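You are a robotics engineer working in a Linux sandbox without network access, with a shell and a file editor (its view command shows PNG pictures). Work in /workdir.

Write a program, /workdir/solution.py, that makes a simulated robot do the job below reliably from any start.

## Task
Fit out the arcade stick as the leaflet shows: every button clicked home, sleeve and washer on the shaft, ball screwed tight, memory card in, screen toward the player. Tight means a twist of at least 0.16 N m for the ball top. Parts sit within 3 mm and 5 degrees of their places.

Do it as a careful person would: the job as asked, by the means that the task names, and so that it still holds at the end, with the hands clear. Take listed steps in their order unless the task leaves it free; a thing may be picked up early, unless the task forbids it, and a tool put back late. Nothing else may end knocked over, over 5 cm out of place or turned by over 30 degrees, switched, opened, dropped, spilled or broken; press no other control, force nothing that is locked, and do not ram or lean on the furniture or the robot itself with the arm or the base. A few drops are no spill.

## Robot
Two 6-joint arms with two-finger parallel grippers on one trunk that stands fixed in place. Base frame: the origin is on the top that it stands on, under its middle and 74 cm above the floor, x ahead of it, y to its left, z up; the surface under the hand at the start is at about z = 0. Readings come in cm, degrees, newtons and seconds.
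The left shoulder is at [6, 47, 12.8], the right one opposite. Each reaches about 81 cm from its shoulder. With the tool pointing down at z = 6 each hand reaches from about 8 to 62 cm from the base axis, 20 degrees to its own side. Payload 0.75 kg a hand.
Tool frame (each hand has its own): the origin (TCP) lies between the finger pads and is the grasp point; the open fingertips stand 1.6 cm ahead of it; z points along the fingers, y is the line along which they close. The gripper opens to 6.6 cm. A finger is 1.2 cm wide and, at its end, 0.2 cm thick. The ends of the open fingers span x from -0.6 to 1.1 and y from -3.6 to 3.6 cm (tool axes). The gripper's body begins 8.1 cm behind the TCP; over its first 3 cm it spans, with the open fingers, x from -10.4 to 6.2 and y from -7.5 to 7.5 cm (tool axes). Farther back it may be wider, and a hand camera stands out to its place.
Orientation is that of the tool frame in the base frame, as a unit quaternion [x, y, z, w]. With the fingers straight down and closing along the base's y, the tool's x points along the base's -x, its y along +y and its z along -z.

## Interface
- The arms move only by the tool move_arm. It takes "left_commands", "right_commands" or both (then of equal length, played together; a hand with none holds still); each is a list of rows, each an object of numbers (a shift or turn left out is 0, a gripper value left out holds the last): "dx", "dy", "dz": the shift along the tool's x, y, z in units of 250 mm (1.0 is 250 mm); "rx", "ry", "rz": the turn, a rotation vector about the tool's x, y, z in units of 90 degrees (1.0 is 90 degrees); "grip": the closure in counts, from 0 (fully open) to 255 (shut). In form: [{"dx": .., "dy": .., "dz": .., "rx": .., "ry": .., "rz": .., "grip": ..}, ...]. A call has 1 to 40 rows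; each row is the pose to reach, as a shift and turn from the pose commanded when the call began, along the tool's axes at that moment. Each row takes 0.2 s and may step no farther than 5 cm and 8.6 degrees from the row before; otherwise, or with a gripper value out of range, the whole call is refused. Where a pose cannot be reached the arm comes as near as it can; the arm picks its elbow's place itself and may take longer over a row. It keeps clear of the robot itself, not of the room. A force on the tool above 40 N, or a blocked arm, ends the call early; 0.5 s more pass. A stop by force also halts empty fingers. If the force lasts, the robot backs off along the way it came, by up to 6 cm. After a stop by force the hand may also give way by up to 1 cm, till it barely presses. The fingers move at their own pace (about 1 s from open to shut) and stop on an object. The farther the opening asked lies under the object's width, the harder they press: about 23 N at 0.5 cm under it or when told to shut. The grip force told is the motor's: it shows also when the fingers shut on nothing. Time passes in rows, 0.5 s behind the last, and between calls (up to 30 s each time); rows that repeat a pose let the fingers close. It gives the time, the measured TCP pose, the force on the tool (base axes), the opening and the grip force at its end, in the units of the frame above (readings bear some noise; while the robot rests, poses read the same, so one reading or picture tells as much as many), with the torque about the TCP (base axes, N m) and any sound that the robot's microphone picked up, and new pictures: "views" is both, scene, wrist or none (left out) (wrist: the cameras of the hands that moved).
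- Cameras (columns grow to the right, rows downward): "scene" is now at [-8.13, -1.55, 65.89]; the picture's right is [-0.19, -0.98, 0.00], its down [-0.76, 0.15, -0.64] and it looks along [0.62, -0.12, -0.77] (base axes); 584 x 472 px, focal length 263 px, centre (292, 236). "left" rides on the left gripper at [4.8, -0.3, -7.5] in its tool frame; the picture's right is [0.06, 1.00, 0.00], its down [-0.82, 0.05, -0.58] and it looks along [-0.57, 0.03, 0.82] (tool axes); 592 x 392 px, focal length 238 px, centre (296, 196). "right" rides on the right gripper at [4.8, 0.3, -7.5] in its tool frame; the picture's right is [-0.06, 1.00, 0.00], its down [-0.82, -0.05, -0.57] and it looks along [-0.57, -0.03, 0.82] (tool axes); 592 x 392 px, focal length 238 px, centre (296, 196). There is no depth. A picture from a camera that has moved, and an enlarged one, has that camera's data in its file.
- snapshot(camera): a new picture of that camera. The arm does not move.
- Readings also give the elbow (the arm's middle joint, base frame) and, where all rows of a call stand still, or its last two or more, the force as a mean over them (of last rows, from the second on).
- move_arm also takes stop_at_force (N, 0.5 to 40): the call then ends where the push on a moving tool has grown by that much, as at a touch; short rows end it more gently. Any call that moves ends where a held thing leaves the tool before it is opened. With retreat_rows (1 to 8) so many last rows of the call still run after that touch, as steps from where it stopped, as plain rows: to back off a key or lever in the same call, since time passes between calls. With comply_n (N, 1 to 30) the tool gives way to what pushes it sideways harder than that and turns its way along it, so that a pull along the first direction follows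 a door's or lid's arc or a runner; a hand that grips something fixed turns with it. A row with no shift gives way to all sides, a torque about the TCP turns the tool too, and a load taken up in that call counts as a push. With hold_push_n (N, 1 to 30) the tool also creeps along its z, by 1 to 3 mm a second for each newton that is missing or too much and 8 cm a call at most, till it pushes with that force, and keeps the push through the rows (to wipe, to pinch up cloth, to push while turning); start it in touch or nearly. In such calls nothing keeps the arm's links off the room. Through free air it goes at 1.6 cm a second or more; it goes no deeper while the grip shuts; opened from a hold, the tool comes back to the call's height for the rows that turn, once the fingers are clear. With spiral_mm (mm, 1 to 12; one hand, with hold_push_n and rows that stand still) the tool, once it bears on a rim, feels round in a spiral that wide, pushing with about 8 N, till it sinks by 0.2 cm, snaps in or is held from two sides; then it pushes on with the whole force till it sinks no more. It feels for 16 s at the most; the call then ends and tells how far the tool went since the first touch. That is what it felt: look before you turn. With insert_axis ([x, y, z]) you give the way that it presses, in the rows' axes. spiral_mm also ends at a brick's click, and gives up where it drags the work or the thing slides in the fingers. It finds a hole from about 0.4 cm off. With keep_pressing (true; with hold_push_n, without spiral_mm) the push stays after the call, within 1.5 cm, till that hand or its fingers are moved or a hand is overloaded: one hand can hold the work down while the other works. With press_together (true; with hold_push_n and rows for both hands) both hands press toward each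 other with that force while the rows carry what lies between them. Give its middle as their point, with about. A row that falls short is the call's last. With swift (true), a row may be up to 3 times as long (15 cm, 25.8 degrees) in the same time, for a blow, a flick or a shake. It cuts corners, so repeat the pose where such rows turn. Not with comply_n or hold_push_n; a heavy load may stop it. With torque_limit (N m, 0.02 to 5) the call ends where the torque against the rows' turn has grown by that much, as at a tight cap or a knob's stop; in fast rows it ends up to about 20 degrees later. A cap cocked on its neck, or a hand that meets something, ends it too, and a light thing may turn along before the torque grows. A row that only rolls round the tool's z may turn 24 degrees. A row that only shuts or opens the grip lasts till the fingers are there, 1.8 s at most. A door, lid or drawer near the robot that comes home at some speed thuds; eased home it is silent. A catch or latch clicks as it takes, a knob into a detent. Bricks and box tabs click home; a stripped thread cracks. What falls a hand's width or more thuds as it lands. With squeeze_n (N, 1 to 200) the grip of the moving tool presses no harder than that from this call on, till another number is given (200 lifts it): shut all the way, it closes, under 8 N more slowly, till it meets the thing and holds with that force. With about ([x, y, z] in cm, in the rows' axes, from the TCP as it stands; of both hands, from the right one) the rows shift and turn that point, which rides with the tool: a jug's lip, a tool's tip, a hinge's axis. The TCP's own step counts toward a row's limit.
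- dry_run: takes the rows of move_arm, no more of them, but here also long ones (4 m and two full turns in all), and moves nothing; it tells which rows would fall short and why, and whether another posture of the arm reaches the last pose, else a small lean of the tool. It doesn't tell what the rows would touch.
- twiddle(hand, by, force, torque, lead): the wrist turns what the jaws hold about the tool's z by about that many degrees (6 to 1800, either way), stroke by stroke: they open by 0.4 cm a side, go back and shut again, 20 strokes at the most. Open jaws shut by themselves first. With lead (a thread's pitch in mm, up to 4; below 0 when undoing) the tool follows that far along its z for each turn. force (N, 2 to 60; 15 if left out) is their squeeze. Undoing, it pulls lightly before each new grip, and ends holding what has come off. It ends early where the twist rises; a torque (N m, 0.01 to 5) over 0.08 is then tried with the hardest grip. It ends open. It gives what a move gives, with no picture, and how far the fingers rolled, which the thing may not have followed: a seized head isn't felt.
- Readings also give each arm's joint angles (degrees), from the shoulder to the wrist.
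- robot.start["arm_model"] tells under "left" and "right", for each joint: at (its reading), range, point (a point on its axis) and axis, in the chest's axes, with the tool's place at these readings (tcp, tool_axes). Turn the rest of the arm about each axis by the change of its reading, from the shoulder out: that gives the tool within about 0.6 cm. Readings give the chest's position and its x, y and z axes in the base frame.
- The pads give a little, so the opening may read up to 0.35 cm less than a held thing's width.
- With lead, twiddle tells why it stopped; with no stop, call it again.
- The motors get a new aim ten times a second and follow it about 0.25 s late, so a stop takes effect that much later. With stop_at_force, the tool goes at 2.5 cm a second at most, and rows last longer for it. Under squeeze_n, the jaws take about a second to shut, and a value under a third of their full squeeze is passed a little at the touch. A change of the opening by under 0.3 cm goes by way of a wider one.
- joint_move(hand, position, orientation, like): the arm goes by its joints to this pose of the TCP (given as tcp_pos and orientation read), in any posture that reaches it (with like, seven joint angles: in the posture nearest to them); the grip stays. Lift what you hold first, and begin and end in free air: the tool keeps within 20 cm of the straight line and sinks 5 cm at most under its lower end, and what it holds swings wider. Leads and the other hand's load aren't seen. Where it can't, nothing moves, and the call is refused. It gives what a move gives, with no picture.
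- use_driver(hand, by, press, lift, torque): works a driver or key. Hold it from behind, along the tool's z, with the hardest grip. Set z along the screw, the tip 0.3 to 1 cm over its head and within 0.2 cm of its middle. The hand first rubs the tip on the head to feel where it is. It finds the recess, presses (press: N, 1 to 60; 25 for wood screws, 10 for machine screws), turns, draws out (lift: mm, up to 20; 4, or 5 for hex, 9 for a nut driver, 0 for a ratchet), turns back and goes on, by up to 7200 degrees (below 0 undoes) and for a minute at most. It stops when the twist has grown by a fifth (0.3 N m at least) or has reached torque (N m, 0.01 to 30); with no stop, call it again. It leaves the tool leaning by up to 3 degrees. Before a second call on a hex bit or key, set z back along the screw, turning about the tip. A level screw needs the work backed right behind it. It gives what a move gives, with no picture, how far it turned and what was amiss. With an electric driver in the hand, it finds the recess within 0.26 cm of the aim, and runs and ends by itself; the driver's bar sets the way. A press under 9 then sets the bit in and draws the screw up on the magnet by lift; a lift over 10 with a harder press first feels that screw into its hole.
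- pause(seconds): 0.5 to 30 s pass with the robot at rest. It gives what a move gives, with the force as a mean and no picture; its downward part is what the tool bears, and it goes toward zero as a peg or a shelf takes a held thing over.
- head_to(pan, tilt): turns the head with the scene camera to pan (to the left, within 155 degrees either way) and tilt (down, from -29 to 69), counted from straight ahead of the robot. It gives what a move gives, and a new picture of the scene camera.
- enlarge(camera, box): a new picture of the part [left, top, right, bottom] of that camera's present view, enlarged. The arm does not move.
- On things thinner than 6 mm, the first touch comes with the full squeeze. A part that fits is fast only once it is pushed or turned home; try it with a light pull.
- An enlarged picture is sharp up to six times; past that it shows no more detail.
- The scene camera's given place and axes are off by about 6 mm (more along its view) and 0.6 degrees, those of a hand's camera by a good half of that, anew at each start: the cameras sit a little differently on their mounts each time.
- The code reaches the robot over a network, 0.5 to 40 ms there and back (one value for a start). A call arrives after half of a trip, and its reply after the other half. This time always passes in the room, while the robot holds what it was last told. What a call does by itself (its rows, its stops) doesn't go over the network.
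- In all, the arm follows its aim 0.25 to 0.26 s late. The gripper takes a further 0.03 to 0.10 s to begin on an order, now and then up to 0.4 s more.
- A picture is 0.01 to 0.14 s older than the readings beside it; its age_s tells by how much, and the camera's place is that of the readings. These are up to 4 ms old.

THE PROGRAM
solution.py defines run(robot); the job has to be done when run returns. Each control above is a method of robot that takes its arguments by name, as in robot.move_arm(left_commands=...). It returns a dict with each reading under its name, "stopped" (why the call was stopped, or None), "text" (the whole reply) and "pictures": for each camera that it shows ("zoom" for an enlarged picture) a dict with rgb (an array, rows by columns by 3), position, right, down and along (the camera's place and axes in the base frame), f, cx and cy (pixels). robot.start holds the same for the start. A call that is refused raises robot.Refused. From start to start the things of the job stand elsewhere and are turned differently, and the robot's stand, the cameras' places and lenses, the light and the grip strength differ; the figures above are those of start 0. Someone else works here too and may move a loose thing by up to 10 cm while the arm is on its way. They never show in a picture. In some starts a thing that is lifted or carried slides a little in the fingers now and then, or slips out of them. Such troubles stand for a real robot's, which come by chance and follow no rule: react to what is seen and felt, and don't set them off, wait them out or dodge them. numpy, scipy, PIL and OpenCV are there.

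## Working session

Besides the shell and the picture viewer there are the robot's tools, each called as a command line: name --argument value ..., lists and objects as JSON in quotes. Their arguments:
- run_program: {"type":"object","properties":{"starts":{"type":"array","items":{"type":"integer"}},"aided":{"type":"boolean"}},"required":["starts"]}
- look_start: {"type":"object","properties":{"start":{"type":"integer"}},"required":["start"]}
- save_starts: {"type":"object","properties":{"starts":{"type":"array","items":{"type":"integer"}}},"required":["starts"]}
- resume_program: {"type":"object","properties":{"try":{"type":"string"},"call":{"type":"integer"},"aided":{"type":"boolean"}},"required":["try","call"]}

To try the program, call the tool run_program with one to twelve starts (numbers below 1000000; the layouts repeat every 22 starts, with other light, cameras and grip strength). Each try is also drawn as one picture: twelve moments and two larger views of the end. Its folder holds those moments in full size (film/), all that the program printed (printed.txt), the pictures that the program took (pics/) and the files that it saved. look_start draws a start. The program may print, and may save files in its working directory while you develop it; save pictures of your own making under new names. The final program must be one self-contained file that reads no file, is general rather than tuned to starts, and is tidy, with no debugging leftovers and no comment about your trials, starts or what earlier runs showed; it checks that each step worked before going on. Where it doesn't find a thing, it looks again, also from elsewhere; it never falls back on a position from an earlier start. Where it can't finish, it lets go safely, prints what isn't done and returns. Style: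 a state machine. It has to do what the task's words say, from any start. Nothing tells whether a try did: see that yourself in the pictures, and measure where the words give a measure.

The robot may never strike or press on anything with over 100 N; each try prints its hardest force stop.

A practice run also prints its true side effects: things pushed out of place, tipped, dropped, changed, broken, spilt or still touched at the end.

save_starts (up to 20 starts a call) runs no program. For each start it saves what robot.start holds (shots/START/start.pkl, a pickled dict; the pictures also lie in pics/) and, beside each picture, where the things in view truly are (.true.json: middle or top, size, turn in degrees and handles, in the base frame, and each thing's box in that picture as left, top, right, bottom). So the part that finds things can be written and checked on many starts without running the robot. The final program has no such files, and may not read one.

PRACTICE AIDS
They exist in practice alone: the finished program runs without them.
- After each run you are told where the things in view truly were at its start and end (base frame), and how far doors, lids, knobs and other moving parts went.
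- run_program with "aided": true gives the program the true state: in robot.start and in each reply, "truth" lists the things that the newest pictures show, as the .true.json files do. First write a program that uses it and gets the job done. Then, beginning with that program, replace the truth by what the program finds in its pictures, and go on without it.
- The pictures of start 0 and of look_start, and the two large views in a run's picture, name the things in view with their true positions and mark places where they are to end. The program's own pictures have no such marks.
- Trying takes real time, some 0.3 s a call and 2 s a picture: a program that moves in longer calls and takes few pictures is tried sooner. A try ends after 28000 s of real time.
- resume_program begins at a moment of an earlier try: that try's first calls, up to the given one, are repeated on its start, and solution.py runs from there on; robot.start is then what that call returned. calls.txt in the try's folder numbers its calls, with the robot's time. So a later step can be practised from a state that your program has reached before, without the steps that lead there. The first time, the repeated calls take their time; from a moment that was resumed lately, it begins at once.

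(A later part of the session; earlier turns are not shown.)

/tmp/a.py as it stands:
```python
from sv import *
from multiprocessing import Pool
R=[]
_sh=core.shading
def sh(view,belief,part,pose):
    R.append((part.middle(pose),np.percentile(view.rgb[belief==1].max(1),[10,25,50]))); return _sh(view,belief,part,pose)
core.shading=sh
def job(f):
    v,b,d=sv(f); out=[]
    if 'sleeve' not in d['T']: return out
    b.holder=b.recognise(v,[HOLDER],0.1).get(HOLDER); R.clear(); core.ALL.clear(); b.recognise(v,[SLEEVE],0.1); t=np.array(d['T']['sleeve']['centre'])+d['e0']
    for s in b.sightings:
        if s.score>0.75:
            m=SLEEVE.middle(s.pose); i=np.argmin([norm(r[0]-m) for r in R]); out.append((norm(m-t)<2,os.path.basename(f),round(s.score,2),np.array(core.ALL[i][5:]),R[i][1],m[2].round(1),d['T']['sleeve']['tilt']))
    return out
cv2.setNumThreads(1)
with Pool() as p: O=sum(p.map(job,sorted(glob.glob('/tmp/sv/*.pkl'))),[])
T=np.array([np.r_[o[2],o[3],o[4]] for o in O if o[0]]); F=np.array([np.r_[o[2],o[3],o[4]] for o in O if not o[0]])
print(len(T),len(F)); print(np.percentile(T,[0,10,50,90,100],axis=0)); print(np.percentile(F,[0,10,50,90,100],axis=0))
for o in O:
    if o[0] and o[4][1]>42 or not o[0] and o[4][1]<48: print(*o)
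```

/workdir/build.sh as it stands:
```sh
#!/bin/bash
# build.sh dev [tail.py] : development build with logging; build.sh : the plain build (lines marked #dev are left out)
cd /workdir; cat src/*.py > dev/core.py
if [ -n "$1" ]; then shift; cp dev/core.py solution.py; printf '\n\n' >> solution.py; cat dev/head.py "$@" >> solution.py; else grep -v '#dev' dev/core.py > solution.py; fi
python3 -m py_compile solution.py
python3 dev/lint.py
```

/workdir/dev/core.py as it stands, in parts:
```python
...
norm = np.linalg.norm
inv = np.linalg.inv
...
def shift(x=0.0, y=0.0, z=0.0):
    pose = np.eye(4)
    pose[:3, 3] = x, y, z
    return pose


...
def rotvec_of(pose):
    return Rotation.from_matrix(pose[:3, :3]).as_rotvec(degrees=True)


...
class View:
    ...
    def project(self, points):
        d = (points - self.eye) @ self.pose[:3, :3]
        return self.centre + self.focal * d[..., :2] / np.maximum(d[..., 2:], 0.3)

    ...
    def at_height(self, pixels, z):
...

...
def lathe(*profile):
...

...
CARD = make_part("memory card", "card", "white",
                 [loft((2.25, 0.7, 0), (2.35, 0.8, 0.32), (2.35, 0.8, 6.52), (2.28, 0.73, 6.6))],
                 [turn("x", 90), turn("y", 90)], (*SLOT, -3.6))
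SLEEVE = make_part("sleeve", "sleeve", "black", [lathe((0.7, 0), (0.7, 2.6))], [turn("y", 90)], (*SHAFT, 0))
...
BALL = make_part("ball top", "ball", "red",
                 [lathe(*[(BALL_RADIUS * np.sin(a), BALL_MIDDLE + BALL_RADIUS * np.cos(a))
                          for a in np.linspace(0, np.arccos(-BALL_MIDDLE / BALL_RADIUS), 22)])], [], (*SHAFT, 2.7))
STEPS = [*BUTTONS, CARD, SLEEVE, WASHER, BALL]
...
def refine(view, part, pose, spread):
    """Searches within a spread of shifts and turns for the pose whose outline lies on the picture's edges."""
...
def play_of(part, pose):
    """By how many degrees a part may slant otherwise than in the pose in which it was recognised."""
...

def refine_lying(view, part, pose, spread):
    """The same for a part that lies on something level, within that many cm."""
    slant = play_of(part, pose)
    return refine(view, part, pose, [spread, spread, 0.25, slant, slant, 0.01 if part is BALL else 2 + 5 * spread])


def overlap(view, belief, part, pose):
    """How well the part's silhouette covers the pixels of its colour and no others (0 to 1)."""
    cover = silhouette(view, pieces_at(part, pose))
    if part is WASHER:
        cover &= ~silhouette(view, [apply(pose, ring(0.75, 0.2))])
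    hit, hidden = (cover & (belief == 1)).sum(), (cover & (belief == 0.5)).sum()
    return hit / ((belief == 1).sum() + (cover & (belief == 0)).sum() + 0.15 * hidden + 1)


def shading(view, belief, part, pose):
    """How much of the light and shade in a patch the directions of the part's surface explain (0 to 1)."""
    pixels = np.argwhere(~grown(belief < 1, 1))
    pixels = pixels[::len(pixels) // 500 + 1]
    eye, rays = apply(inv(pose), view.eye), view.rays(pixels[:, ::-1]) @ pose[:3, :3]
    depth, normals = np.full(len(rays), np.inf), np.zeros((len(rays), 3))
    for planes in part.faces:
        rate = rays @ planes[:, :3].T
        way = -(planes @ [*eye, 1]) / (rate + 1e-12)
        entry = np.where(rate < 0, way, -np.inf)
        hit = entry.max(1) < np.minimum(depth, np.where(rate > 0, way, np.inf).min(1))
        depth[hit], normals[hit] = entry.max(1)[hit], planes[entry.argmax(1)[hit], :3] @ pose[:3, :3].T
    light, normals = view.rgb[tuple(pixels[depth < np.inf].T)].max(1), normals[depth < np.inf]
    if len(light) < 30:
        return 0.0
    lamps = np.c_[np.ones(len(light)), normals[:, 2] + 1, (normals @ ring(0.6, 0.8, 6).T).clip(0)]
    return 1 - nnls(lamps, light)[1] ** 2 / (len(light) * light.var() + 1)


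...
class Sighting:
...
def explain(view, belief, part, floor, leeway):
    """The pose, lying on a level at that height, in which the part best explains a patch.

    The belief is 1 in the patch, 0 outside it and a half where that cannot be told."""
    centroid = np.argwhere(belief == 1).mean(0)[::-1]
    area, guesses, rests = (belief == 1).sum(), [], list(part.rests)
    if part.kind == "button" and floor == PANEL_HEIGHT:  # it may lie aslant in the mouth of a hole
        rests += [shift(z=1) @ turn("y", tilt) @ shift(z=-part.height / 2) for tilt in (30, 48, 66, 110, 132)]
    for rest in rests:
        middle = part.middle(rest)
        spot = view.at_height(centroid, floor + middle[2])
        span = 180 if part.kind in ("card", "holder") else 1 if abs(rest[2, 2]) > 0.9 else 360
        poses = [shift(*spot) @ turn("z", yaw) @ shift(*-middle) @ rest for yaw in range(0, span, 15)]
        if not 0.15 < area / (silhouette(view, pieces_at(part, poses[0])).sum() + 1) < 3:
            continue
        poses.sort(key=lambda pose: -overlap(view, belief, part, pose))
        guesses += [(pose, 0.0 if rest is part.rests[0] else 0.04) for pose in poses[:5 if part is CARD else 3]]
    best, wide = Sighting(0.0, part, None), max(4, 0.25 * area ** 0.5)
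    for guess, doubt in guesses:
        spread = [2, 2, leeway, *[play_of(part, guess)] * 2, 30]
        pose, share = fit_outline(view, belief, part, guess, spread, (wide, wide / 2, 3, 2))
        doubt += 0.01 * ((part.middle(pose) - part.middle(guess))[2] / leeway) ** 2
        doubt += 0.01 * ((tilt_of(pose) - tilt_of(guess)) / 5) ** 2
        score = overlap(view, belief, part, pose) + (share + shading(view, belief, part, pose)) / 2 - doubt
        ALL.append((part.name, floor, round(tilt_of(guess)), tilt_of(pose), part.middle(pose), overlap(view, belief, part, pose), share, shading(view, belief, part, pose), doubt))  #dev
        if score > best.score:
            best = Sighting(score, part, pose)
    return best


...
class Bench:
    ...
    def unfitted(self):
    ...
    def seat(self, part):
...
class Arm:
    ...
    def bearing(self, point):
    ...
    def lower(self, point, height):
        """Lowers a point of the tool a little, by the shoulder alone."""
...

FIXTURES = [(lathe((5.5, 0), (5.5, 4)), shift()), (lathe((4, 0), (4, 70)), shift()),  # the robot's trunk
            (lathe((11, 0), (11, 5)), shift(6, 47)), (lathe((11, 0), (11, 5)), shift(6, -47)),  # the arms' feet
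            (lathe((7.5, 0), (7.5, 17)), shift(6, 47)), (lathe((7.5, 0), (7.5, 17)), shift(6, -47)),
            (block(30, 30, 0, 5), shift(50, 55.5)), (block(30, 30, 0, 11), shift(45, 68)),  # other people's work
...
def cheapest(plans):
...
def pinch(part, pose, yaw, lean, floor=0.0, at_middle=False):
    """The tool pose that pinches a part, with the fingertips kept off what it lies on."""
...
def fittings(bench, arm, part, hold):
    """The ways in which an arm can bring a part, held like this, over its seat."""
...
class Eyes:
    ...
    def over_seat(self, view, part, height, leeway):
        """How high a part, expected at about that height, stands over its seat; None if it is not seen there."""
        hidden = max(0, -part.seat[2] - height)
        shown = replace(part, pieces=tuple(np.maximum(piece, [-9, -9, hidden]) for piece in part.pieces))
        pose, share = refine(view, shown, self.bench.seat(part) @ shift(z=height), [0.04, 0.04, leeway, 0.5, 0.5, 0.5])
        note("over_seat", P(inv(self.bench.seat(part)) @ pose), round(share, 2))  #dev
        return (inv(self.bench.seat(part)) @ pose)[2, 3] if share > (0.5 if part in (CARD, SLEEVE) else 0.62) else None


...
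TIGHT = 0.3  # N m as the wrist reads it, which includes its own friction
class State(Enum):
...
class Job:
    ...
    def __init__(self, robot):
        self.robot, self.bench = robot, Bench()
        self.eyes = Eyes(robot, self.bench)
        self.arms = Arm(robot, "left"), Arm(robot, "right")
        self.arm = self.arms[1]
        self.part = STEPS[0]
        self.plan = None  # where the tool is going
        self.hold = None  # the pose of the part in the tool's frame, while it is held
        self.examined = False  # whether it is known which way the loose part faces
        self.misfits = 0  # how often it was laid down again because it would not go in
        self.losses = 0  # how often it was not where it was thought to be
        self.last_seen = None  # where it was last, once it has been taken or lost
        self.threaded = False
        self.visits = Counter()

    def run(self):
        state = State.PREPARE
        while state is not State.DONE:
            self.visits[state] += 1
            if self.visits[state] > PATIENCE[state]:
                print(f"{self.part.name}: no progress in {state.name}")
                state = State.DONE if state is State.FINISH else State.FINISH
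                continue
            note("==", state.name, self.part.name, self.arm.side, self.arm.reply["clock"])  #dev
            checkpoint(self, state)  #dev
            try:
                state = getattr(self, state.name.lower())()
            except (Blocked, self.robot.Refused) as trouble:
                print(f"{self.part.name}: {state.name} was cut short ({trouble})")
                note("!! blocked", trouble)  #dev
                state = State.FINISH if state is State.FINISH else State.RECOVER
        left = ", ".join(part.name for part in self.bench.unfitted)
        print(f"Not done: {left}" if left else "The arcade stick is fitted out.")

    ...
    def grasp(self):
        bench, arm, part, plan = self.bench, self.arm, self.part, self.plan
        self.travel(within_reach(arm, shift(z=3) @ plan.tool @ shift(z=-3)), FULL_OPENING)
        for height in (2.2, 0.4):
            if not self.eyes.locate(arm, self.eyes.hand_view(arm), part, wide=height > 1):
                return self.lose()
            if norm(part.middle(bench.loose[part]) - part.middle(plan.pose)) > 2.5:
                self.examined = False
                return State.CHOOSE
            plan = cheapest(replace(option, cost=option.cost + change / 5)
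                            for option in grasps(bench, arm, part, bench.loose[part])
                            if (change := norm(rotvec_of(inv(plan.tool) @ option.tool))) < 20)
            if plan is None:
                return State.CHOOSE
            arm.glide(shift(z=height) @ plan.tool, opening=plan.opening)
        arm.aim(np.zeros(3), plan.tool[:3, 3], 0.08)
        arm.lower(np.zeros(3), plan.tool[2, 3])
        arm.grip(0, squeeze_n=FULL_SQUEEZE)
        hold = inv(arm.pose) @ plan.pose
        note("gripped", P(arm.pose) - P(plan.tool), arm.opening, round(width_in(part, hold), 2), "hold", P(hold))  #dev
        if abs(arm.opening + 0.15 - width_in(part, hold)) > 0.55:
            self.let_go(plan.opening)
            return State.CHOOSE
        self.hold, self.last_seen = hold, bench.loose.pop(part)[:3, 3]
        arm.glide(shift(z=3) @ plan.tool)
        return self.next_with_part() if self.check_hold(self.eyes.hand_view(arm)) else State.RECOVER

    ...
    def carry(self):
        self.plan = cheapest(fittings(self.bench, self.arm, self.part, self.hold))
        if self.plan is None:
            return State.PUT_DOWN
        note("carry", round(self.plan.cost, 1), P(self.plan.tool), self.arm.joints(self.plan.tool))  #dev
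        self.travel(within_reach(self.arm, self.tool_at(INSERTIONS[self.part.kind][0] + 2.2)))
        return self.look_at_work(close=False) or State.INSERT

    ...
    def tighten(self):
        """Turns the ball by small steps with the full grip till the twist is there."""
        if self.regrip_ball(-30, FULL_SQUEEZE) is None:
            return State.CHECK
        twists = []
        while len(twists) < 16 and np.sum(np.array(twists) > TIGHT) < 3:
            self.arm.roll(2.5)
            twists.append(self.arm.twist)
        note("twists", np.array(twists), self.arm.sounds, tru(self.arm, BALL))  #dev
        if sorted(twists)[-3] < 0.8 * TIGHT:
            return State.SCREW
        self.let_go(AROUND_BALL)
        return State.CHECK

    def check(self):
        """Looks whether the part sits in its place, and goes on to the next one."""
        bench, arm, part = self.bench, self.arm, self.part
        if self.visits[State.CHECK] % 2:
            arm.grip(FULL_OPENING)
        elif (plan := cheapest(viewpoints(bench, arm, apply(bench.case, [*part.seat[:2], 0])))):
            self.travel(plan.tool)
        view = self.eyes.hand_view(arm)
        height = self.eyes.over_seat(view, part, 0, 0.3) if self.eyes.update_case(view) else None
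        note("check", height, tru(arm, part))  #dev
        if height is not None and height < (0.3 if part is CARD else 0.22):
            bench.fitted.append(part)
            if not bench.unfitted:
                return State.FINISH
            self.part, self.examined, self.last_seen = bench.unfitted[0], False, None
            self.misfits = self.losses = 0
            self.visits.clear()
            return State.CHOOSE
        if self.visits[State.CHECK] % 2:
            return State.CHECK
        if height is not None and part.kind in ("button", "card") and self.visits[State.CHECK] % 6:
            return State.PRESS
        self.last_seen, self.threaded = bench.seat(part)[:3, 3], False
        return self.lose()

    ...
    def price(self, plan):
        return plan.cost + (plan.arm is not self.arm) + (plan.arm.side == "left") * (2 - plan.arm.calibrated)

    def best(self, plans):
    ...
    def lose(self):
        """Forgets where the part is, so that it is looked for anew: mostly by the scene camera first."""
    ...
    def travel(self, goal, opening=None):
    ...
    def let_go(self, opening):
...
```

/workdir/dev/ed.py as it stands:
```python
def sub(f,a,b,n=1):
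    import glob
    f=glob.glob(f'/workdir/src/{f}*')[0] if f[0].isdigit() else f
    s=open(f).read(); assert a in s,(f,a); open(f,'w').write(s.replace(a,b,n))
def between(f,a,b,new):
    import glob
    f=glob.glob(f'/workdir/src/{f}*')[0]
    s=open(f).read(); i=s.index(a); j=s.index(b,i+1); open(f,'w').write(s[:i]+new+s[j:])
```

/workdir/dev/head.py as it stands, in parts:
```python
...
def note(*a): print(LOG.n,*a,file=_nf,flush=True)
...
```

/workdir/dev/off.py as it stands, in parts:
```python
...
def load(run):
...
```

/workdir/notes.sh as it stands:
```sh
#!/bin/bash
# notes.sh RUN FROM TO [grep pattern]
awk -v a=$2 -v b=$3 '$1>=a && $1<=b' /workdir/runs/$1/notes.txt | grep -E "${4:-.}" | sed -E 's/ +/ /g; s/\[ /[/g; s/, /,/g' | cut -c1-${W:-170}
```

```bash
cd /workdir && sed -i 's/core.ALL\[i\]/core.ALL[i\/\/2]/' /tmp/a.py && ./py /tmp/a.py 2>&1 | head -60
```

```text
34 25
[[ 1.    0.59  0.35  0.    0.    4.14 16.45 19.12]
 [ 1.04  0.8   0.53  0.    0.    4.72 17.42 20.5 ]
 [ 1.31  0.85  0.87  0.    0.    6.44 20.54 25.28]
 [ 1.53  0.88  0.93  0.66  0.04 18.15 29.75 35.96]
 [ 1.72  0.9   0.94  0.88  0.05 28.27 33.95 41.53]]
[[ 0.75  0.53  0.    0.    0.   26.58 31.89 43.84]
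 [ 0.81  0.58  0.    0.08  0.   29.26 35.24 45.5 ]
 [ 0.91  0.67  0.17  0.33  0.04 44.78 48.41 53.09]
 [ 1.07  0.83  0.28  0.62  0.04 65.15 67.63 70.46]
 [ 1.2   0.89  0.34  0.75  0.04 74.75 76.94 79.56]]
False 027_start0_7.pkl 0.91 [0.69 0.28 0.23 0.04] [28.73 36.55 43.84] 0.7 0
False 027_start4_323.pkl 0.92 [0.67 0.24 0.33 0.04] [30.62 35.75 46.86] 0.7 0
False 027_start4_7.pkl 0.87 [0.65 0.23 0.29 0.04] [30.05 34.91 44.92] 0.7 0
False 031_start5_819.pkl 0.91 [0.82 0.28 0.   0.04] [32.96 39.2  48.59] 0.7 90
False 031_start5_819.pkl 0.9 [0.57 0.   0.74 0.04] [33.41 38.75 43.97] 6.0 90
False 031_start5_819.pkl 0.91 [0.81 0.28 0.   0.04] [33.33 39.38 48.72] 0.7 90
False 031_start6_700.pkl 0.8 [0.53 0.25 0.37 0.04] [43.34 47.78 53.09] 0.7 90
False 031_start6_700.pkl 0.85 [0.56 0.34 0.31 0.04] [41.59 46.   51.78] 0.7 90
False 032_start22_7.pkl 0.92 [0.7  0.22 0.3  0.04] [33.31 38.75 46.5 ] 0.7 0
False 032_start26_344.pkl 0.86 [0.64 0.2  0.31 0.04] [27.33 31.89 46.41] 0.7 0
False 032_start26_7.pkl 0.89 [0.66 0.21 0.33 0.04] [26.58 32.06 46.67] 0.7 0
False 032_start30_7.pkl 0.82 [0.6  0.22 0.3  0.04] [32.7  39.19 46.38] 0.7 0
```

```bash
cd /workdir && cat > /tmp/e.py <<'EOF'
from ed import *
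sub('30','''    """How much of the light and shade in a patch the directions of the part's surface explain (0 to 1)."""
''','''    """How much of the light and shade in a patch the part's surface explains (1 at most)."""
    if part is SLEEVE:  # it is blacker than shadows are
        return min(1.0, (55 - np.median(view.rgb[belief == 1].max(1))) / 25)
''')
# per-part counters
sub('70','''        self.part = STEPS[0]
        self.plan = None  # where the tool is going
''','''        self.begin(STEPS[0])

    def begin(self, part):
        self.part = part
        self.plan = None  # where the tool is going
''')
sub('70','''        self.misfits = 0  # how often''','''        self.misses = 0  # how often in a row the fingers shut without getting it
        self.misfits = 0  # how often''')
sub('70','''            self.part, self.examined, self.last_seen = bench.unfitted[0], False, None
            self.misfits = self.losses = 0
            self.visits.clear()
''','''            self.begin(bench.unfitted[0])
''')
sub('70','''        arm.lower(np.zeros(3), plan.tool[2, 3])
''','''        arm.lower(np.zeros(3), plan.tool[2, 3] - 0.25 * (self.misses % 4))
''')
sub('70','''            self.let_go(plan.opening)
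            return State.CHOOSE
        self.hold, self.last_seen = hold, bench.loose.pop(part)[:3, 3]
''','''            self.let_go(plan.opening)
            self.misses += 1
            return State.CHOOSE if self.misses % 3 else self.lose()
        self.hold, self.last_seen, self.misses = hold, bench.loose.pop(part)[:3, 3], 0
''')
EOF
./py /tmp/e.py && ./build.sh dev && ./py dev/sv.py '*'; W=200 ./notes.sh 032_start28 80 130
```

```text
027_start10_62 white button MISSING [55.8, -26.3, 1.9] 84
027_start10_7 sleeve MISSING [46.5, 3.3, 1.3] 0
027_start4_323 sleeve e0.6 a90 [49.4, -2.7, 1.3] 0
031_start10_7 sleeve MISSING [46.5, 3.3, 1.3] 0
031_start3_338 yellow button MISSING [-52.8, -79.0, -72.4] 84
031_start3_571 pink button e1.2 a-43 [27.6, -26.0, 3.2] 180
031_start3_952 washer e0.5 a-24 [26.5, -8.2, 6.1] 156
031_start5_757 memory card e1.5 a32 [43.2, -48.3, 2.3] 58
031_start7_145 white button MISSING [47.1, -23.4, 1.6] 84
031_start7_197 blue button e0.4 a87 [38.8, -24.8, 1.5] 0
031_start7_559 pink button e1.1 a140 [33.9, -23.9, 4.7] 0
032_start22_7 sleeve e0.4 a90 [36.0, 13.1, 1.3] 0
032_start26_7 sleeve e0.5 a90 [49.4, -2.7, 1.3] 0
032_start32_7 sleeve MISSING [46.5, 3.3, 1.3] 0

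80 press [0.26 0.23 0.13] [-1.6 -0.2 11.5] 
81 press [0.19 0.25 0.02] [-0.5 -1.6 16.2] heard: snap
82 == CHECK white button right 120.2
84 over_seat [-0.01 0.02 -0.02 -0.07 -0.34] 1.0
84 check -0.015178139890011266 [([32.7,-22.6,4.6],67.0,0)]
84 == CHOOSE blue button right 121.2
84 choose 4.0 right 3.3 [18.45 -48.76 2.98 1.56 9.88]
84 == GRASP blue button right 121.2
86 locate True 1.0 1.0 [18.1 -48.02 -0.06 -0. 0. ] [([18.5,-48.3,1.5],-72.0,0)]
88 locate False 0 0.98 [18.11 -48.07 -0.03 -0. -0. ] [([18.5,-48.3,1.5],-72.0,0)]
89 !! blocked out of reach
89 == RECOVER blue button right 130.7
90 == SURVEY blue button right 131.7
97 survey True {'yellow': [46.0,-36.6,-0.1],'green ': [13.3,-25.9,-0.0],'red bu': [40.2,-39.6,-0.1],'pink b': [33.9,-44.7,-0.1],'orange': [22.5,-35.6,-0.0],'ball t': [27.2,9.8,-0.1],'memory': [44.6,-2
97 == CHOOSE blue button right 136.9
97 choose 4.0 right 3.3 [18.45 -48.77 2.99 2.1 9.78]
97 == GRASP blue button right 136.9
99 locate True 1.0 1.0 [18.09 -48.02 -0. -0. -0. ] [([18.5,-48.3,1.5],-72.0,0)]
101 locate False 0 0.97 [18.07 -48.07 -0.05 -0. -0. ] [([18.5,-48.3,1.5],-72.0,0)]
102 !! blocked out of reach
102 == RECOVER blue button right 157.4
103 == SURVEY blue button right 158.3
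110 survey True {'yellow': [45.9,-36.7,-0.0],'green ': [13.2,-26.1,-0.0],'red bu': [40.2,-39.8,-0.1],'pink b': [33.8,-44.8,-0.0],'orange': [22.5,-35.8,-0.0],'ball t': [27.1,9.7,-0.1],'memory': [44.2,-
110 == CHOOSE blue button right 163.8
110 choose 3.9 right 3.2 [18.42 -49. 2.9 2.22 9.75]
110 == GRASP blue button right 163.8
112 locate True 0.98 0.97 [18.1 -48.05 -0.04 0. -0. ] [([18.5,-48.3,1.5],-72.0,0)]
114 locate False 0 0.98 [18.09 -48.07 -0.05 -0. -0. ] [([18.5,-48.3,1.5],-72.0,0)]
122 gripped [0.04 -0.08 0.11 -0.03 1.07] 3.19 3.35 hold [-0.19 0.08 3.14 -0.03 -11.07]
124 held [-0.19 0. 3.11 -0.23 -11.09] 0.86 3.19
124 == CARRY blue button right 192.7
124 carry 0.8 [31.17 -19.04 7.69 -8.15 7.53] [47.93 16.51 98.32 0.13 76.26 1.82]
126 held [-0.2 0.04 3.15 -0.85 -11.43] 0.69 3.19
126 == INSERT blue button right 197.8
129 held [-0.08 0. 3. -0.36 -9.43] 0.95 3.19
```

```bash
cd /workdir && cat > /tmp/a.py <<'EOF'
from off import *
L=load('runs/032_start28')
for n in (85,87,89,98,100,102,113,115,116,117,118,119,120,121): 
    r=L[n][3]; print(n,L[n][1],len(L[n][2].get('right_commands',[])),r['clock'],r['right_joint angles'],r['right_tcp_pos'],r['right_force'],[l for l in r['text'].splitlines() if 'reach' in l or 'short' in l])
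print(L[0][3]['arm_model']['right']['range'])
print(L[89][2])
EOF
./py /tmp/a.py
```

```text
85 move_arm 17 126.1 [-7.7, -31.4, 0.0, 146.8, -1.4, 73.2, 2.4] [19.37, -49.29, 8.89] [-0.3, -0.1, -0.8] []
87 move_arm 8 129.5 [-6.4, -27.6, 0.0, 152.6, -0.5, 63.3, 6.4] [18.97, -48.59, 5.17] [1.1, 0.5, -1.1] []
89 move_arm 5 130.7 [-6.3, -27.4, 0.0, 153.4, -0.5, 61.7, 6.4] [18.98, -48.6, 4.78] [0.5, -0.4, 2.8] ["right hand out of reach, approached as far as the arm can: row 1 (row 1: the arm would meet the robot's body; short by 0.4 cm and 0.0 degrees)"]
98 move_arm 22 151.8 [-8.5, -31.6, 0.0, 146.7, -1.0, 73.2, 4.5] [19.47, -49.39, 9.0] [1.4, -0.9, 0.4] []
100 move_arm 9 155.7 [-4.1, -27.2, 0.0, 152.4, -1.8, 63.1, 0.6] [19.11, -48.52, 5.14] [1.5, -1.1, 0.4] []
102 move_arm 5 157.4 [-4.4, -24.8, 0.0, 154.3, -1.8, 58.7, 1.1] [19.07, -48.54, 3.7] [0.3, 1.1, 1.5] ["right hand out of reach, approached as far as the arm can: row 3 (row 3: the arm would meet the robot's body; short by 0.3 cm and 0.0 degrees)"]
113 move_arm 8 181.2 [-3.4, -27.2, 0.0, 152.5, -2.4, 63.1, -0.7] [19.08, -48.52, 5.13] [0.8, -0.3, -0.6] []
115 move_arm 5 183.3 [-3.4, -23.9, 0.0, 154.6, -2.5, 57.6, -1.4] [19.12, -48.53, 3.35] [2.2, 0.3, 0.0] []
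116 move_arm 1 184.1 [-3.4, -23.9, 0.0, 154.5, -2.6, 57.5, -1.4] [19.17, -48.55, 3.36] [-1.4, 0.3, -1.4] []
117 move_arm 1 184.8 [-3.5, -23.9, 0.0, 154.0, -2.6, 57.5, -1.4] [19.53, -48.56, 3.53] [-1.6, -0.2, -1.9] []
118 move_arm 1 185.5 [-3.4, -24.0, 0.0, 154.1, -2.6, 57.4, -1.4] [19.54, -48.57, 3.51] [2.0, -0.6, 1.0] []
119 move_arm 1 186.2 [-3.4, -24.0, 0.0, 154.5, -2.6, 57.4, -1.4] [19.28, -48.58, 3.39] [4.1, -1.0, -0.4] []
120 move_arm 1 187.0 [-3.3, -24.0, 0.0, 154.5, -2.6, 57.4, -1.2] [19.28, -48.54, 3.39] [0.0, -0.5, -1.9] []
121 move_arm 9 189.3 [-3.5, -22.1, 0.0, 154.5, -2.6, 57.3, -1.4] [18.99, -48.57, 2.95] [0.2, -0.3, 0.8] []
[[-175.0, 175.0], [-104.0, 70.0], [0.0, 0.0], [2.0, 178.0], [-175.0, 175.0], [-105.0, 126.0], [-175.0, 175.0]]
{'right_commands': [{'dx': 0.0021896315943949673, 'dy': -0.002077732830695993, 'dz': 0.044697480149810925, 'rx': 0.0004956753223603855, 'ry': 0.005990159302398803, 'rz': 0.0007239623947986738, 'grip': 63.749993803090796}, {'dx': -0.0008889779987575252, 'dy': -0.0014297609600299665, 'dz': 0.07226596160170384, 'rx': 0.0014478451649105903, 'ry': 0.00724931144466522, 'rz': 0.0001001232706464485}, {'dx': -0.0020044598643191593, 'dy': -0.0011050976849071503, 'dz': 0.0823560918180651, 'rx': 0.0017252268360243746, 'ry': 0.007717747756006612, 'rz': -9.025826443572575e-05}, {'dx': -0.0020044598643191593, 'dy': -0.0011050976849071503, 'dz': 0.0823560918180651, 'rx': 0.0017252268360243746, 'ry': 0.007717747756006612, 'rz': -9.025826443572575e-05}, {'dx': -0.011184223052326843, 'dy': 0.00033515708377848344, 'dz': 0.0693989091108773, 'rx': -0.001044667391103491, 'ry': -0.00020785839129507504, 'rz': 7.328737017578307e-05}]}
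```

```bash
cd /workdir && cat > /tmp/e.py <<'EOF'
from ed import *
sub('50','(lathe((7.5, 0), (7.5, 17)), shift(6, 47)), (lathe((7.5, 0), (7.5, 17)), shift(6, -47)),','(lathe((9, 0), (9, 17)), shift(6, 47)), (lathe((9, 0), (9, 17)), shift(6, -47)),')
sub('50','''[(lathe((5.5, 0), (5.5, 4)), shift()), (lathe((4, 0), (4, 70)), shift()),  #''','''[(lathe((5.5, 0), (5.5, 70)), shift()),  #''')
sub('70','''        self.misses = 0  #''','''        self.failures = []  # the plans that did not work
        self.misses = 0  #''')
sub('70','''                note("!! blocked", trouble)  #dev
''','''                note("!! blocked", trouble)  #dev
                self.failures += [self.plan] * (self.plan is not None)
''')
sub('70','''            self.misses += 1
''','''            self.failures.append(plan)
            self.misses += 1
''')
sub('70','''        return plan.cost + (plan.arm is not self.arm) + (plan.arm.side == "left") * (2 - plan.arm.calibrated)
''','''        """A plan's cost, with that of changing arms and of being like plans that did not work."""
        alike = sum(norm(rotvec_of(inv(failure.tool) @ plan.tool)) < 18 for failure in self.failures)
        change = (plan.arm is not self.arm) + (plan.arm.side == "left") * (2 - plan.arm.calibrated)
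        return plan.cost + change + 1.5 * alike
''')
sub('70','self.plan = cheapest(fittings(','self.plan = self.best(fittings(')
EOF
./py /tmp/e.py && ./build.sh dev; cat dev/chk_held.py; python3 dev/chk_held.py 032 | head -40
```

```text
import sys,glob,re,numpy as np
np.set_printoptions(suppress=True,precision=2,linewidth=200)
num=lambda s:np.array(list(map(float,re.findall(r'-?\d+\.?\d*',s))))
for a in sys.argv[1:]:
  for r in sorted(glob.glob(f'runs/{a}*')):
    g=None
    for l in open(r+'/notes.txt'):
        if ' == ' in l: part=l.split()[3]
        elif ' gripped ' in l: g=num(l.split('hold')[1]); H=[]; n=l.split()[0]
        elif ' held ' in l and g is not None: H.append(num(l.split('held')[1]))
        elif ' lowered ' in l and g is not None:
            t=num(l)[-1]; t=min(t,180-t)
            if g[4]<-5 or t>3 or max(np.abs((h[:5]-g)*[1,1,1,.07,.07]).max() for h in H)>.35 or H[-1][5]<.6: print(r[5:],n,part,'g',g[[0,2,4]],*[h[[0,2,4,5]] for h in H],'true',t)
            g=None
032_start22 22 purple g [ -0.21   3.08 -11.72] [ -0.26   3.07 -11.55   0.78] [ -0.22   2.98 -11.87   0.68] [ -0.21   2.96 -11.67   0.94] true 2.0
032_start23 223 pink g [ -0.3    3.11 -11.88] [ -0.3    3.14 -11.82   0.76] [ -0.3    3.14 -11.95   0.67] [ -0.25   3.01 -11.93   0.85] true 1.0
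032_start24 116 green g [0.26 3.23 0.34] [0.56 2.92 1.55 0.71] [0.57 2.84 0.1  0.87] [0.56 2.84 0.05 0.74] true 2.0
032_start24 148 yellow g [ -0.2    3.34 -10.09] [ -0.15   3.26 -10.3    0.89] [-0.06  3.14 -9.67  0.68] [-0.05  3.07 -9.54  0.97] true 2.0
032_start25 377 sleeve g [ -0.87   2.39 -37.4 ] [ -0.7    2.32 -36.42   0.91] [ -0.62   2.17 -37.39   0.64] [ -0.73   2.32 -37.19   0.88] true 1.0
032_start27 355 sleeve g [ 0.26  2.61 -0.62] [ 0.33  2.53 -0.88  0.84] [ 0.34  2.47 -1.66  0.81] [ 0.45  2.15 -4.17  0.69] true 4.0
032_start27 387 washer g [0.   1.06 9.21] [0.03 1.09 9.13 0.98] [0.02 1.1  8.86 0.91] [0.04 1.07 8.93 0.92] true 11.0
032_start28 122 blue g [ -0.19   3.14 -11.07] [ -0.19   3.11 -11.09   0.86] [ -0.2    3.15 -11.43   0.69] [-0.08  3.   -9.43  0.95] true 1.0
032_start30 397 washer g [ 0.21  1.29 19.64] [ 0.24  1.26 19.35  0.97] [ 0.22  1.28 18.66  0.97] [ 0.25  1.24 19.16  0.91] true 5.0
032_start31 124 green g [ -0.18   3.09 -12.07] [ -0.33   3.14 -14.49   0.7 ] [ -0.68   3.11 -23.3    0.62] [ -0.53   3.1  -19.65   0.52] true 10.0
032_start31 204 green g [ 1.08  3.04 17.93] [ 1.04  3.   14.31  0.77] [ 1.02  2.99 12.04  0.81] [ 1.04  2.97 12.66  0.83] true 3.0
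032_start32 361 sleeve g [0.52 2.6  9.72] [ 0.7   2.28 19.2   0.66] [ 0.59  2.51 13.56  0.7 ] [0.84 1.74 9.46 0.91] true 1.0
032_start51 399 ball g [ 0.01  2.03 -0.42] [ 0.01  1.81 -0.42  0.69] [ 0.16  1.63 -0.42  0.53] [ 0.17  1.55 -0.42  0.83] true 0.0
```

```bash
cd /workdir && W=170 ./notes.sh 032_start32 352 385; W=170 ./notes.sh 032_start51 415 470 'stroke|twist|==|check|over_seat'
```

```text
353 locate True 0.64 0.7 [46.55 2.92 -1.1 -0. -0. ] [([46.5,3.3,1.3],-149.0,0)]
355 locate False 0 0.8 [46.51 3.02 -0.56 -0. -0. ] [([46.5,3.3,1.3],-149.0,0)]
361 gripped [0.06 0.08 -0.08 0.39 -0.06] 1.28 1.41 hold [0.52 -0.1 2.6 0.27 9.72]
363 held [0.7 0.03 2.28 -1.05 19.2 ] 0.66 1.28
363 == CARRY sleeve left 508.1
363 carry 1.3 [24.29 -4.84 7.88 -18.47 -4.88] [-69.93 29.43 78.59 -2.16 52.98 3.39]
365 held [0.59 0.05 2.51 -1.93 13.56] 0.7 1.28
365 == INSERT sleeve left 512.4
368 held [0.84 0.02 1.74 0.12 9.46] 0.91 1.28
374 aimed [0.1 0.09 3.65 0.61 -0.12]
375 lowered [0.03 0.03 2.62 -0.15 1. ] [0.4 2. 4.3] [([24.3,-4.7,9.2],-167.0,1)]
378 swept [-0.04 -0.03 1.93 -0.14 0.23] [-0.4 -1.2 2. ] [([24.3,-4.6,8.5],-167.0,0)]
379 down 1.22 -0.07 [1. -1.6 -0.1]
380 down 0.81 -0.01 [-0.3 -0.7 -0.5]
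381 down 0.41 0.05 [-1.4 1.6 -1.3]
382 down 0.0 -0.07 [-1.4 2.3 -1. ]
383 in True [-0.13 -0.06 0.23 0.06 0.1 ] [-1.4 2.3 -1. ] [([24.3,-4.6,6.8],-167.0,0)]
385 == CHECK sleeve left 542.7
418 stroke 0.030236709945798558 [0.9 -3.9 2.4] [([26.9,-4.3,10.2],22.0,0)]
418 == SCREW ball top left 608.4
420 free twist -0.02241342711687564
421 over_seat [-0.04 0.01 0.44 -0.02 0.04] 0.7
423 stroke 0.039909839667143426 [0.5 -2.6 -0.1] [([26.9,-4.3,10.1],83.0,0)]
423 == SCREW ball top left 617.3
425 free twist -0.0035484193287630326
426 over_seat [-0.03 0.01 0.36 -0.02 0.01] 0.72
428 stroke 0.06084588718373039 [-1.5 3.1 -2. ] [([26.9,-4.3,10.0],148.0,0)]
428 == SCREW ball top left 626.4
430 free twist 0.031163521383257623
431 over_seat [-0.03 0.02 0.31 0.02 -0.01] 0.67
433 stroke 0.04909646084390103 [-0.4 1.5 -0.2] [([26.8,-4.3,9.9],-150.0,0)]
433 == SCREW ball top left 635.5
435 free twist 0.025204725968625556
436 over_seat [-0.03 0.01 0.19 0.02 -0.05] 0.7
439 stroke 0.01907740679203962 [-0.9 -2.1 -1.9] [([26.8,-4.2,9.8],-88.0,0)]
439 == SCREW ball top left 645.6
441 free twist -0.026789852972043702
442 over_seat [-0.03 0.01 0.12 -0.01 -0. ] 0.66
445 stroke 0.06417371148350143 [-4.5 11.5 -5.6] [([26.6,-3.9,9.7],-29.0,0)]
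445 == SCREW ball top left 656.1
447 free twist -0.022586344434070343
448 over_seat [-0.01 0.02 0.1 0.04 -0.05] 0.66
451 stroke 0.0636195683786866 [0.5 -3.7 0.8] [([26.6,-3.8,9.7],72.0,0)]
451 == SCREW ball top left 666.7
453 free twist 0.008463957363357038
454 over_seat [-0. 0.02 0.06 0.03 -0.03] 0.55
456 == CHECK ball top left 674.3
458 over_seat [-0.01 0.06 0.03 -0.02 -0.01] 0.83
458 check 0.03321105673929736 [([26.6,-3.8,9.7],72.0,0)]
458 == FINISH ball top left 675.2
```

```bash
cd /workdir && cat > /tmp/e.py <<'EOF'
from ed import *
sub('70','''        self.threaded = False
        self.visits''','''        self.threaded = self.tight = False
        self.visits''')
sub('70','''        if sorted(twists)[-3] < 0.8 * TIGHT:
            return State.SCREW
''','''        self.tight = sorted(twists)[-3] > 0.8 * TIGHT
        if not self.tight:
            return State.SCREW
''')
sub('70','''        if height is not None and height < (0.3''','''        if height is not None and part is BALL and not self.tight:
            self.travel(pinch(BALL, bench.seat(BALL) @ shift(z=4), arm.bearing(bench.seat(BALL)[:, 3]), 0))
            return State.SCREW
        if height is not None and height < (0.3''')
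sub('60','(0.5 if part in (CARD, SLEEVE) else 0.62)','(0.5 if part in (CARD, SLEEVE, BALL) else 0.62)')
EOF
./py /tmp/e.py && ./build.sh dev; cat > /tmp/a.py <<'EOF'
import sys,glob,re,numpy as np
np.set_printoptions(suppress=True,precision=2,linewidth=200)
num=lambda s:np.array(list(map(float,re.findall(r'-?\d+\.?\d*',s))))
D={}
for r in sorted(glob.glob(f'runs/032*')):
    if '31' in r[-2:]: continue
    g=None
    for l in open(r+'/notes.txt'):
        if ' == ' in l: part=l.split()[3]; part='button' if 'button' in l else part
        elif ' locate ' in l:
            x=num(l.split('[')[1])
            if 'True' in l: z1=x[2]
            else: z2=x[2]
        elif ' gripped ' in l: g=num(l.split('hold')[1]); H=[]
        elif ' held ' in l and g is not None: H.append(num(l.split('held')[1]))
        elif ' lowered ' in l and g is not None:
            a=np.radians(g[4]); zt=z2+(g[2]-H[-1][2])*np.cos(a)+(g[0]-H[-1][0])*np.sin(a); f=1.8*(part=='washer'); D.setdefault(part,[]).append((z1-f,z2-f,zt-f)); g=None
for k,v in D.items():
    v=np.array(v); print(k,len(v),'mean',v.mean(0),'sd',v.std(0),'sd diff',(v[:,2]-v[:,1]).std().round(2),'corr',np.corrcoef(v[:,1],v[:,2])[0,1].round(2),'min',v.min(0),'max',v.max(0))
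EOF
python3 /tmp/a.py
```

```text
button 80 mean [-0.14 -0.09 -0.  ] sd [0.14 0.1  0.08] sd diff 0.08 corr 0.64 min [-0.47 -0.29 -0.19] max [0.14 0.15 0.23]
memory 10 mean [-0.05 -0.02 -0.02] sd [0.09 0.08 0.1 ] sd diff 0.09 corr 0.49 min [-0.19 -0.11 -0.18] max [0.16 0.16 0.15]
sleeve 10 mean [-0.36 -0.17  0.06] sd [0.54 0.16 0.16] sd diff 0.23 corr -0.04 min [-1.57 -0.56 -0.13] max [0.5  0.01 0.45]
washer 10 mean [0.12 0.04 0.03] sd [0.09 0.07 0.07] sd diff 0.04 corr 0.8 min [-0.06 -0.08 -0.05] max [0.26 0.15 0.17]
ball 10 mean [-0.42 -0.25  0.03] sd [0.1  0.13 0.1 ] sd diff 0.09 corr 0.73 min [-0.63 -0.46 -0.13] max [-0.26 -0.02  0.18]
```

```bash
cd /workdir && cat > /tmp/e.py <<'EOF'
from ed import *
between('30','def refine_lying','def overlap','''def settled(view, part, pose, guess):
    """A fitted pose, slid along the line of sight to the height of the guess; on the case that is not known."""
    middle, height = part.middle(pose), part.middle(guess)[2]
    return pose if height > 4 else shift(*(view.at_height(view.project(middle), height) - middle)) @ pose


def refine_lying(view, part, guess, spread):
    """Refines, within that many cm, the pose of a part that lies on something level."""
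    slant = play_of(part, guess)
    pose, share = refine(view, part, guess, [spread, spread, 0.25, slant, slant, 0.01 if part is BALL else 2 + 5 * spread])
    return settled(view, part, pose, guess), share


''')
sub('30','best = Sighting(score, part, pose)','best = Sighting(score, part, settled(view, part, pose, guess))')
EOF
./py /tmp/e.py && ./build.sh dev; cat dev/chk_all.py | head -70
```

```text
"""replays every survey (mode s) or wide locate (mode h) of some runs and compares with the truth"""
from off import *
import re
from multiprocessing import Pool
cv2.setNumThreads(1); core.note=lambda *a:None
def err(part,pose,t,e0=0):
    e=norm((part.middle(pose)-t['centre']-e0)[:2]); a=tilt_of(pose); tt=t['tilt']
    if part in(SLEEVE,CARD,WASHER): a,tt=min(a,180-a),min(tt,180-tt)
    return e,(0 if part is BALL else a-tt)
def job(run):
    S=states(run); L=load('runs/'+run); N=open(f'runs/{run}/notes.txt').read(); out=[]; done=set(); tot=0; t0=time.time(); k=0
    for n in map(int,re.findall(r'(\d+) survey True' if MODE=='s' else r'(\d+) locate True',N)):
        s,b,arms=world(run,n,S); part=PARTS[s['part']]; t=truth_at(L,n,part.name)
        if t is None: continue
        key=(part,tuple(np.round(t['centre'])),t['tilt']//10)
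        if key in done: continue
        done.add(key); k+=1
        if MODE=='s':
            b.loose={}; Eyes(Replay(run,n-4),b).survey(0,0); e0=b.case[:3,3]-truth_at(L,n,'case')['centre']
            if b.holder is None: out.append(f'{n} holder MISSING')
            for p in (STEPS if n<10 else [part]):
                t=truth_at(L,n,p.name); tot+=1
                if t is None or t['n']<n-4: out.append(f'{n} {p.name} hidden'+' BUT FOUND'*(p in b.loose)); continue
                if p not in b.loose: out.append(f"{n} {p.name} MISSING {t['centre']} {t['tilt']}"); continue
                e,a=err(p,b.loose[p],t,e0)
                if e>0.8 or abs(a)>10: out.append(f"{n} {p.name} e{e:.1f} a{a:.0f} {t['centre']} {t['tilt']}")
        else:
            v,b,A,s=handview(run,n,S); A.opening=6.6; ok=Eyes(None,b).locate(A,v,part,True); tot+=1
            e,a=err(part,b.loose[part],t)
            if not ok or e>1.8 or abs(a)>8: out.append(f"{n} {part.name} {'' if ok else 'MISSING'} e{e:.1f} a{a:.0f} {t['centre']} {t['tilt']}")
    return f'{run} {tot} ({(time.time()-t0)/max(k,1):.1f}s each)\n'+''.join('   '+o+'\n' for o in out)
MODE=sys.argv[1]
with Pool() as P_: print(''.join(P_.map(job,[os.path.basename(r) for a in sys.argv[2:] for r in sorted(glob.glob(f'runs/{a}*'))],1)))
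```

```bash
cd /workdir && ./py dev/chk_all.py h 027 031 032
```

```text
027_start0 15 (0.7s each)
027_start10 2 (1.4s each)
027_start2 12 (0.7s each)
027_start29 13 (0.8s each)
   305 memory card MISSING e31.4 a90 [5.6, -8.4, 3.3] 0
027_start4 13 (0.8s each)
   316 sleeve MISSING e13.0 a90 [49.4, -2.7, 1.3] 0
027_start6 10 (0.8s each)
027_start8 13 (0.8s each)
027_start9 12 (0.8s each)
031_start1 35 (1.0s each)
   87 purple button MISSING e6.6 a0 [43.0, -38.3, 1.6] 84
   365 yellow button MISSING e0.8 a-47 [24.8, -14.7, 6.2] 132
031_start10 26 (1.0s each)
   507 memory card MISSING e0.4 a-0 [39.0, -12.2, 0.8] 90
   598 sleeve MISSING e28.4 a90 [46.5, 3.3, 1.3] 0
031_start3 33 (1.4s each)
   38 purple button  e0.5 a84 [27.6, -25.7, 6.2] 46
   154 blue button  e0.1 a10 [26.6, -18.0, 6.2] 38
   575 pink button  e0.2 a-180 [27.6, -26.0, 3.2] 180
   693 orange button  e13.2 a3 [56.1, -43.4, 1.3] 84
   883 sleeve MISSING e10.5 a-90 [27.9, -6.1, 6.0] 90
   985 ball top MISSING e62.4 a0 [42.2, 4.4, 1.6] 0
031_start5 29 (1.1s each)
   89 white button MISSING e5.0 a0 [35.7, -26.7, 6.8] 0
   747 memory card MISSING e1.0 a31 [43.2, -48.3, 2.3] 58
031_start6 27 (1.0s each)
   282 green button  e0.6 a-96 [21.3, -17.4, 1.5] 180
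031_start7 38 (1.1s each)
032_start22 14 (0.9s each)
   367 sleeve MISSING e26.8 a90 [36.0, 13.1, 1.3] 0
032_start23 13 (0.8s each)
   407 ball top MISSING e17.8 a0 [42.8, 0.7, 1.6] 0
032_start24 12 (0.7s each)
   172 red button MISSING e8.1 a0 [21.3, -57.1, 1.5] 0
   388 ball top MISSING e55.5 a0 [20.5, -1.2, 1.6] 0
032_start25 14 (0.7s each)
   430 ball top MISSING e43.7 a0 [42.2, 4.4, 1.6] 0
032_start26 13 (0.7s each)
   336 sleeve MISSING e13.8 a90 [49.4, -2.7, 1.3] 0
032_start27 13 (0.7s each)
   410 ball top MISSING e32.7 a0 [11.2, 2.7, 1.6] 0
032_start28 13 (0.6s each)
   419 ball top MISSING e50.8 a0 [27.4, 10.1, 1.6] 0
032_start30 13 (0.8s each)
   422 ball top MISSING e44.3 a0 [49.4, -9.2, 1.6] 0
032_start31 18 (0.7s each)
032_start32 12 (1.1s each)
032_start51 12 (0.8s each)
   145 yellow button MISSING e7.7 a0 [23.1, -30.9, 1.5] 0
   320 sleeve MISSING e41.1 a90 [37.6, 7.8, 1.3] 0
```

```bash
cd /workdir && rm -f /tmp/m?.png; ./py dev/hshow.py 031_start10:507 031_start1:87 031_start5:89 032_start24:172 032_start51:145 031_start6:282 031_start1:365 031_start3:38
```

```text
031_start10:507 memory card [39.0, -12.2, 0.8] 90 share None old 0.52
     memory card 0.0 90 [ 39.34 -12.46   0.59] 1.22 [0.97 0.58 0.01 0.04]
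     memory card 0.0 90 [ 39.34 -12.47   0.59] 1.21 [0.97 0.55 0.   0.04]
     memory card 0.0 90 [ 39.32 -12.46   0.6 ] 1.2 [0.96 0.56 0.   0.04]
     memory card 0.0 90 [ 39.32 -12.46   0.59] 1.19 [0.96 0.55 0.   0.04]
031_start1:87 purple button [43.0, -38.3, 1.6] 84 share None old 0.0
031_start5:89 white button [35.7, -26.7, 6.8] 0 share None old 0.05
     white button 5.3 70 [ 35.5  -25.75   6.29] 0.95 [0.89 0.05 0.16 0.05]
     white button 5.3 66 [ 35.54 -25.21   6.3 ] 0.92 [0.76 0.   0.4  0.04]
     white button 5.3 35 [ 35.09 -25.59   6.31] 0.91 [0.85 0.   0.21 0.05]
     white button 5.3 85 [ 36.03 -25.61   6.91] 0.8 [0.69 0.   0.3  0.04]
032_start24:172 red button [21.3, -57.1, 1.5] 0 share None old 0.09
032_start51:145 yellow button [23.1, -30.9, 1.5] 0 share None old 0.12
     yellow button 0.0 0 [ 22.5  -30.7    0.68] 1.17 [0.57 0.45 0.89 0.07]
     yellow button 0.0 85 [ 22.65 -30.78   1.08] 0.96 [0.56 0.33 0.62 0.07]
     yellow button 0.0 85 [ 22.65 -30.79   1.1 ] 0.95 [0.55 0.31 0.63 0.07]
     yellow button 0.0 82 [ 22.64 -30.94   1.31] 0.89 [0.52 0.25 0.6  0.05]
031_start6:282 green button [21.3, -17.4, 1.5] 180 share 0.7215189873417721 old 0.53
     green button 0.0 83 [ 20.79 -17.44   1.58] 1.44 [0.98 0.3  0.71 0.04]
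     green button 0.0 180 [ 20.77 -17.43   1.52] 1.38 [0.98 0.37 0.53 0.04]
     green button 0.0 88 [ 20.86 -17.49   1.3 ] 1.35 [0.94 0.36 0.56 0.05]
     green button 0.0 0 [ 20.89 -17.32   1.49] 1.33 [0.92 0.18 0.64 0.  ]
031_start1:365 yellow button [24.8, -14.7, 6.2] 132 share None old 0.19
     yellow button 5.3 135 [ 23.93 -13.52   7.12] 1.35 [0.94 0.12 0.78 0.04]
     yellow button 5.3 90 [ 24.64 -14.92   6.33] 1.18 [0.96 0.16 0.45 0.09]
     yellow button 5.3 99 [ 24.83 -14.91   6.26] 1.18 [0.95 0.19 0.45 0.09]
     yellow button 5.3 30 [ 24.59 -14.69   6.41] 1.18 [0.95 0.14 0.41 0.04]
031_start3:38 purple button [27.6, -25.7, 6.2] 46 share 0.5151515151515151 old 0.28
     purple button 5.3 131 [ 27.57 -25.2    6.52] 1.31 [0.98 0.44 0.31 0.05]
     purple button 5.3 65 [ 27.71 -25.58   6.34] 1.22 [0.98 0.4  0.16 0.04]
     purple button 5.3 133 [ 27.69 -24.64   6.85] 1.21 [0.97 0.37 0.22 0.05]
     purple button 5.3 111 [ 27.58 -25.61   6.05] 1.21 [0.91 0.24 0.44 0.05]
```

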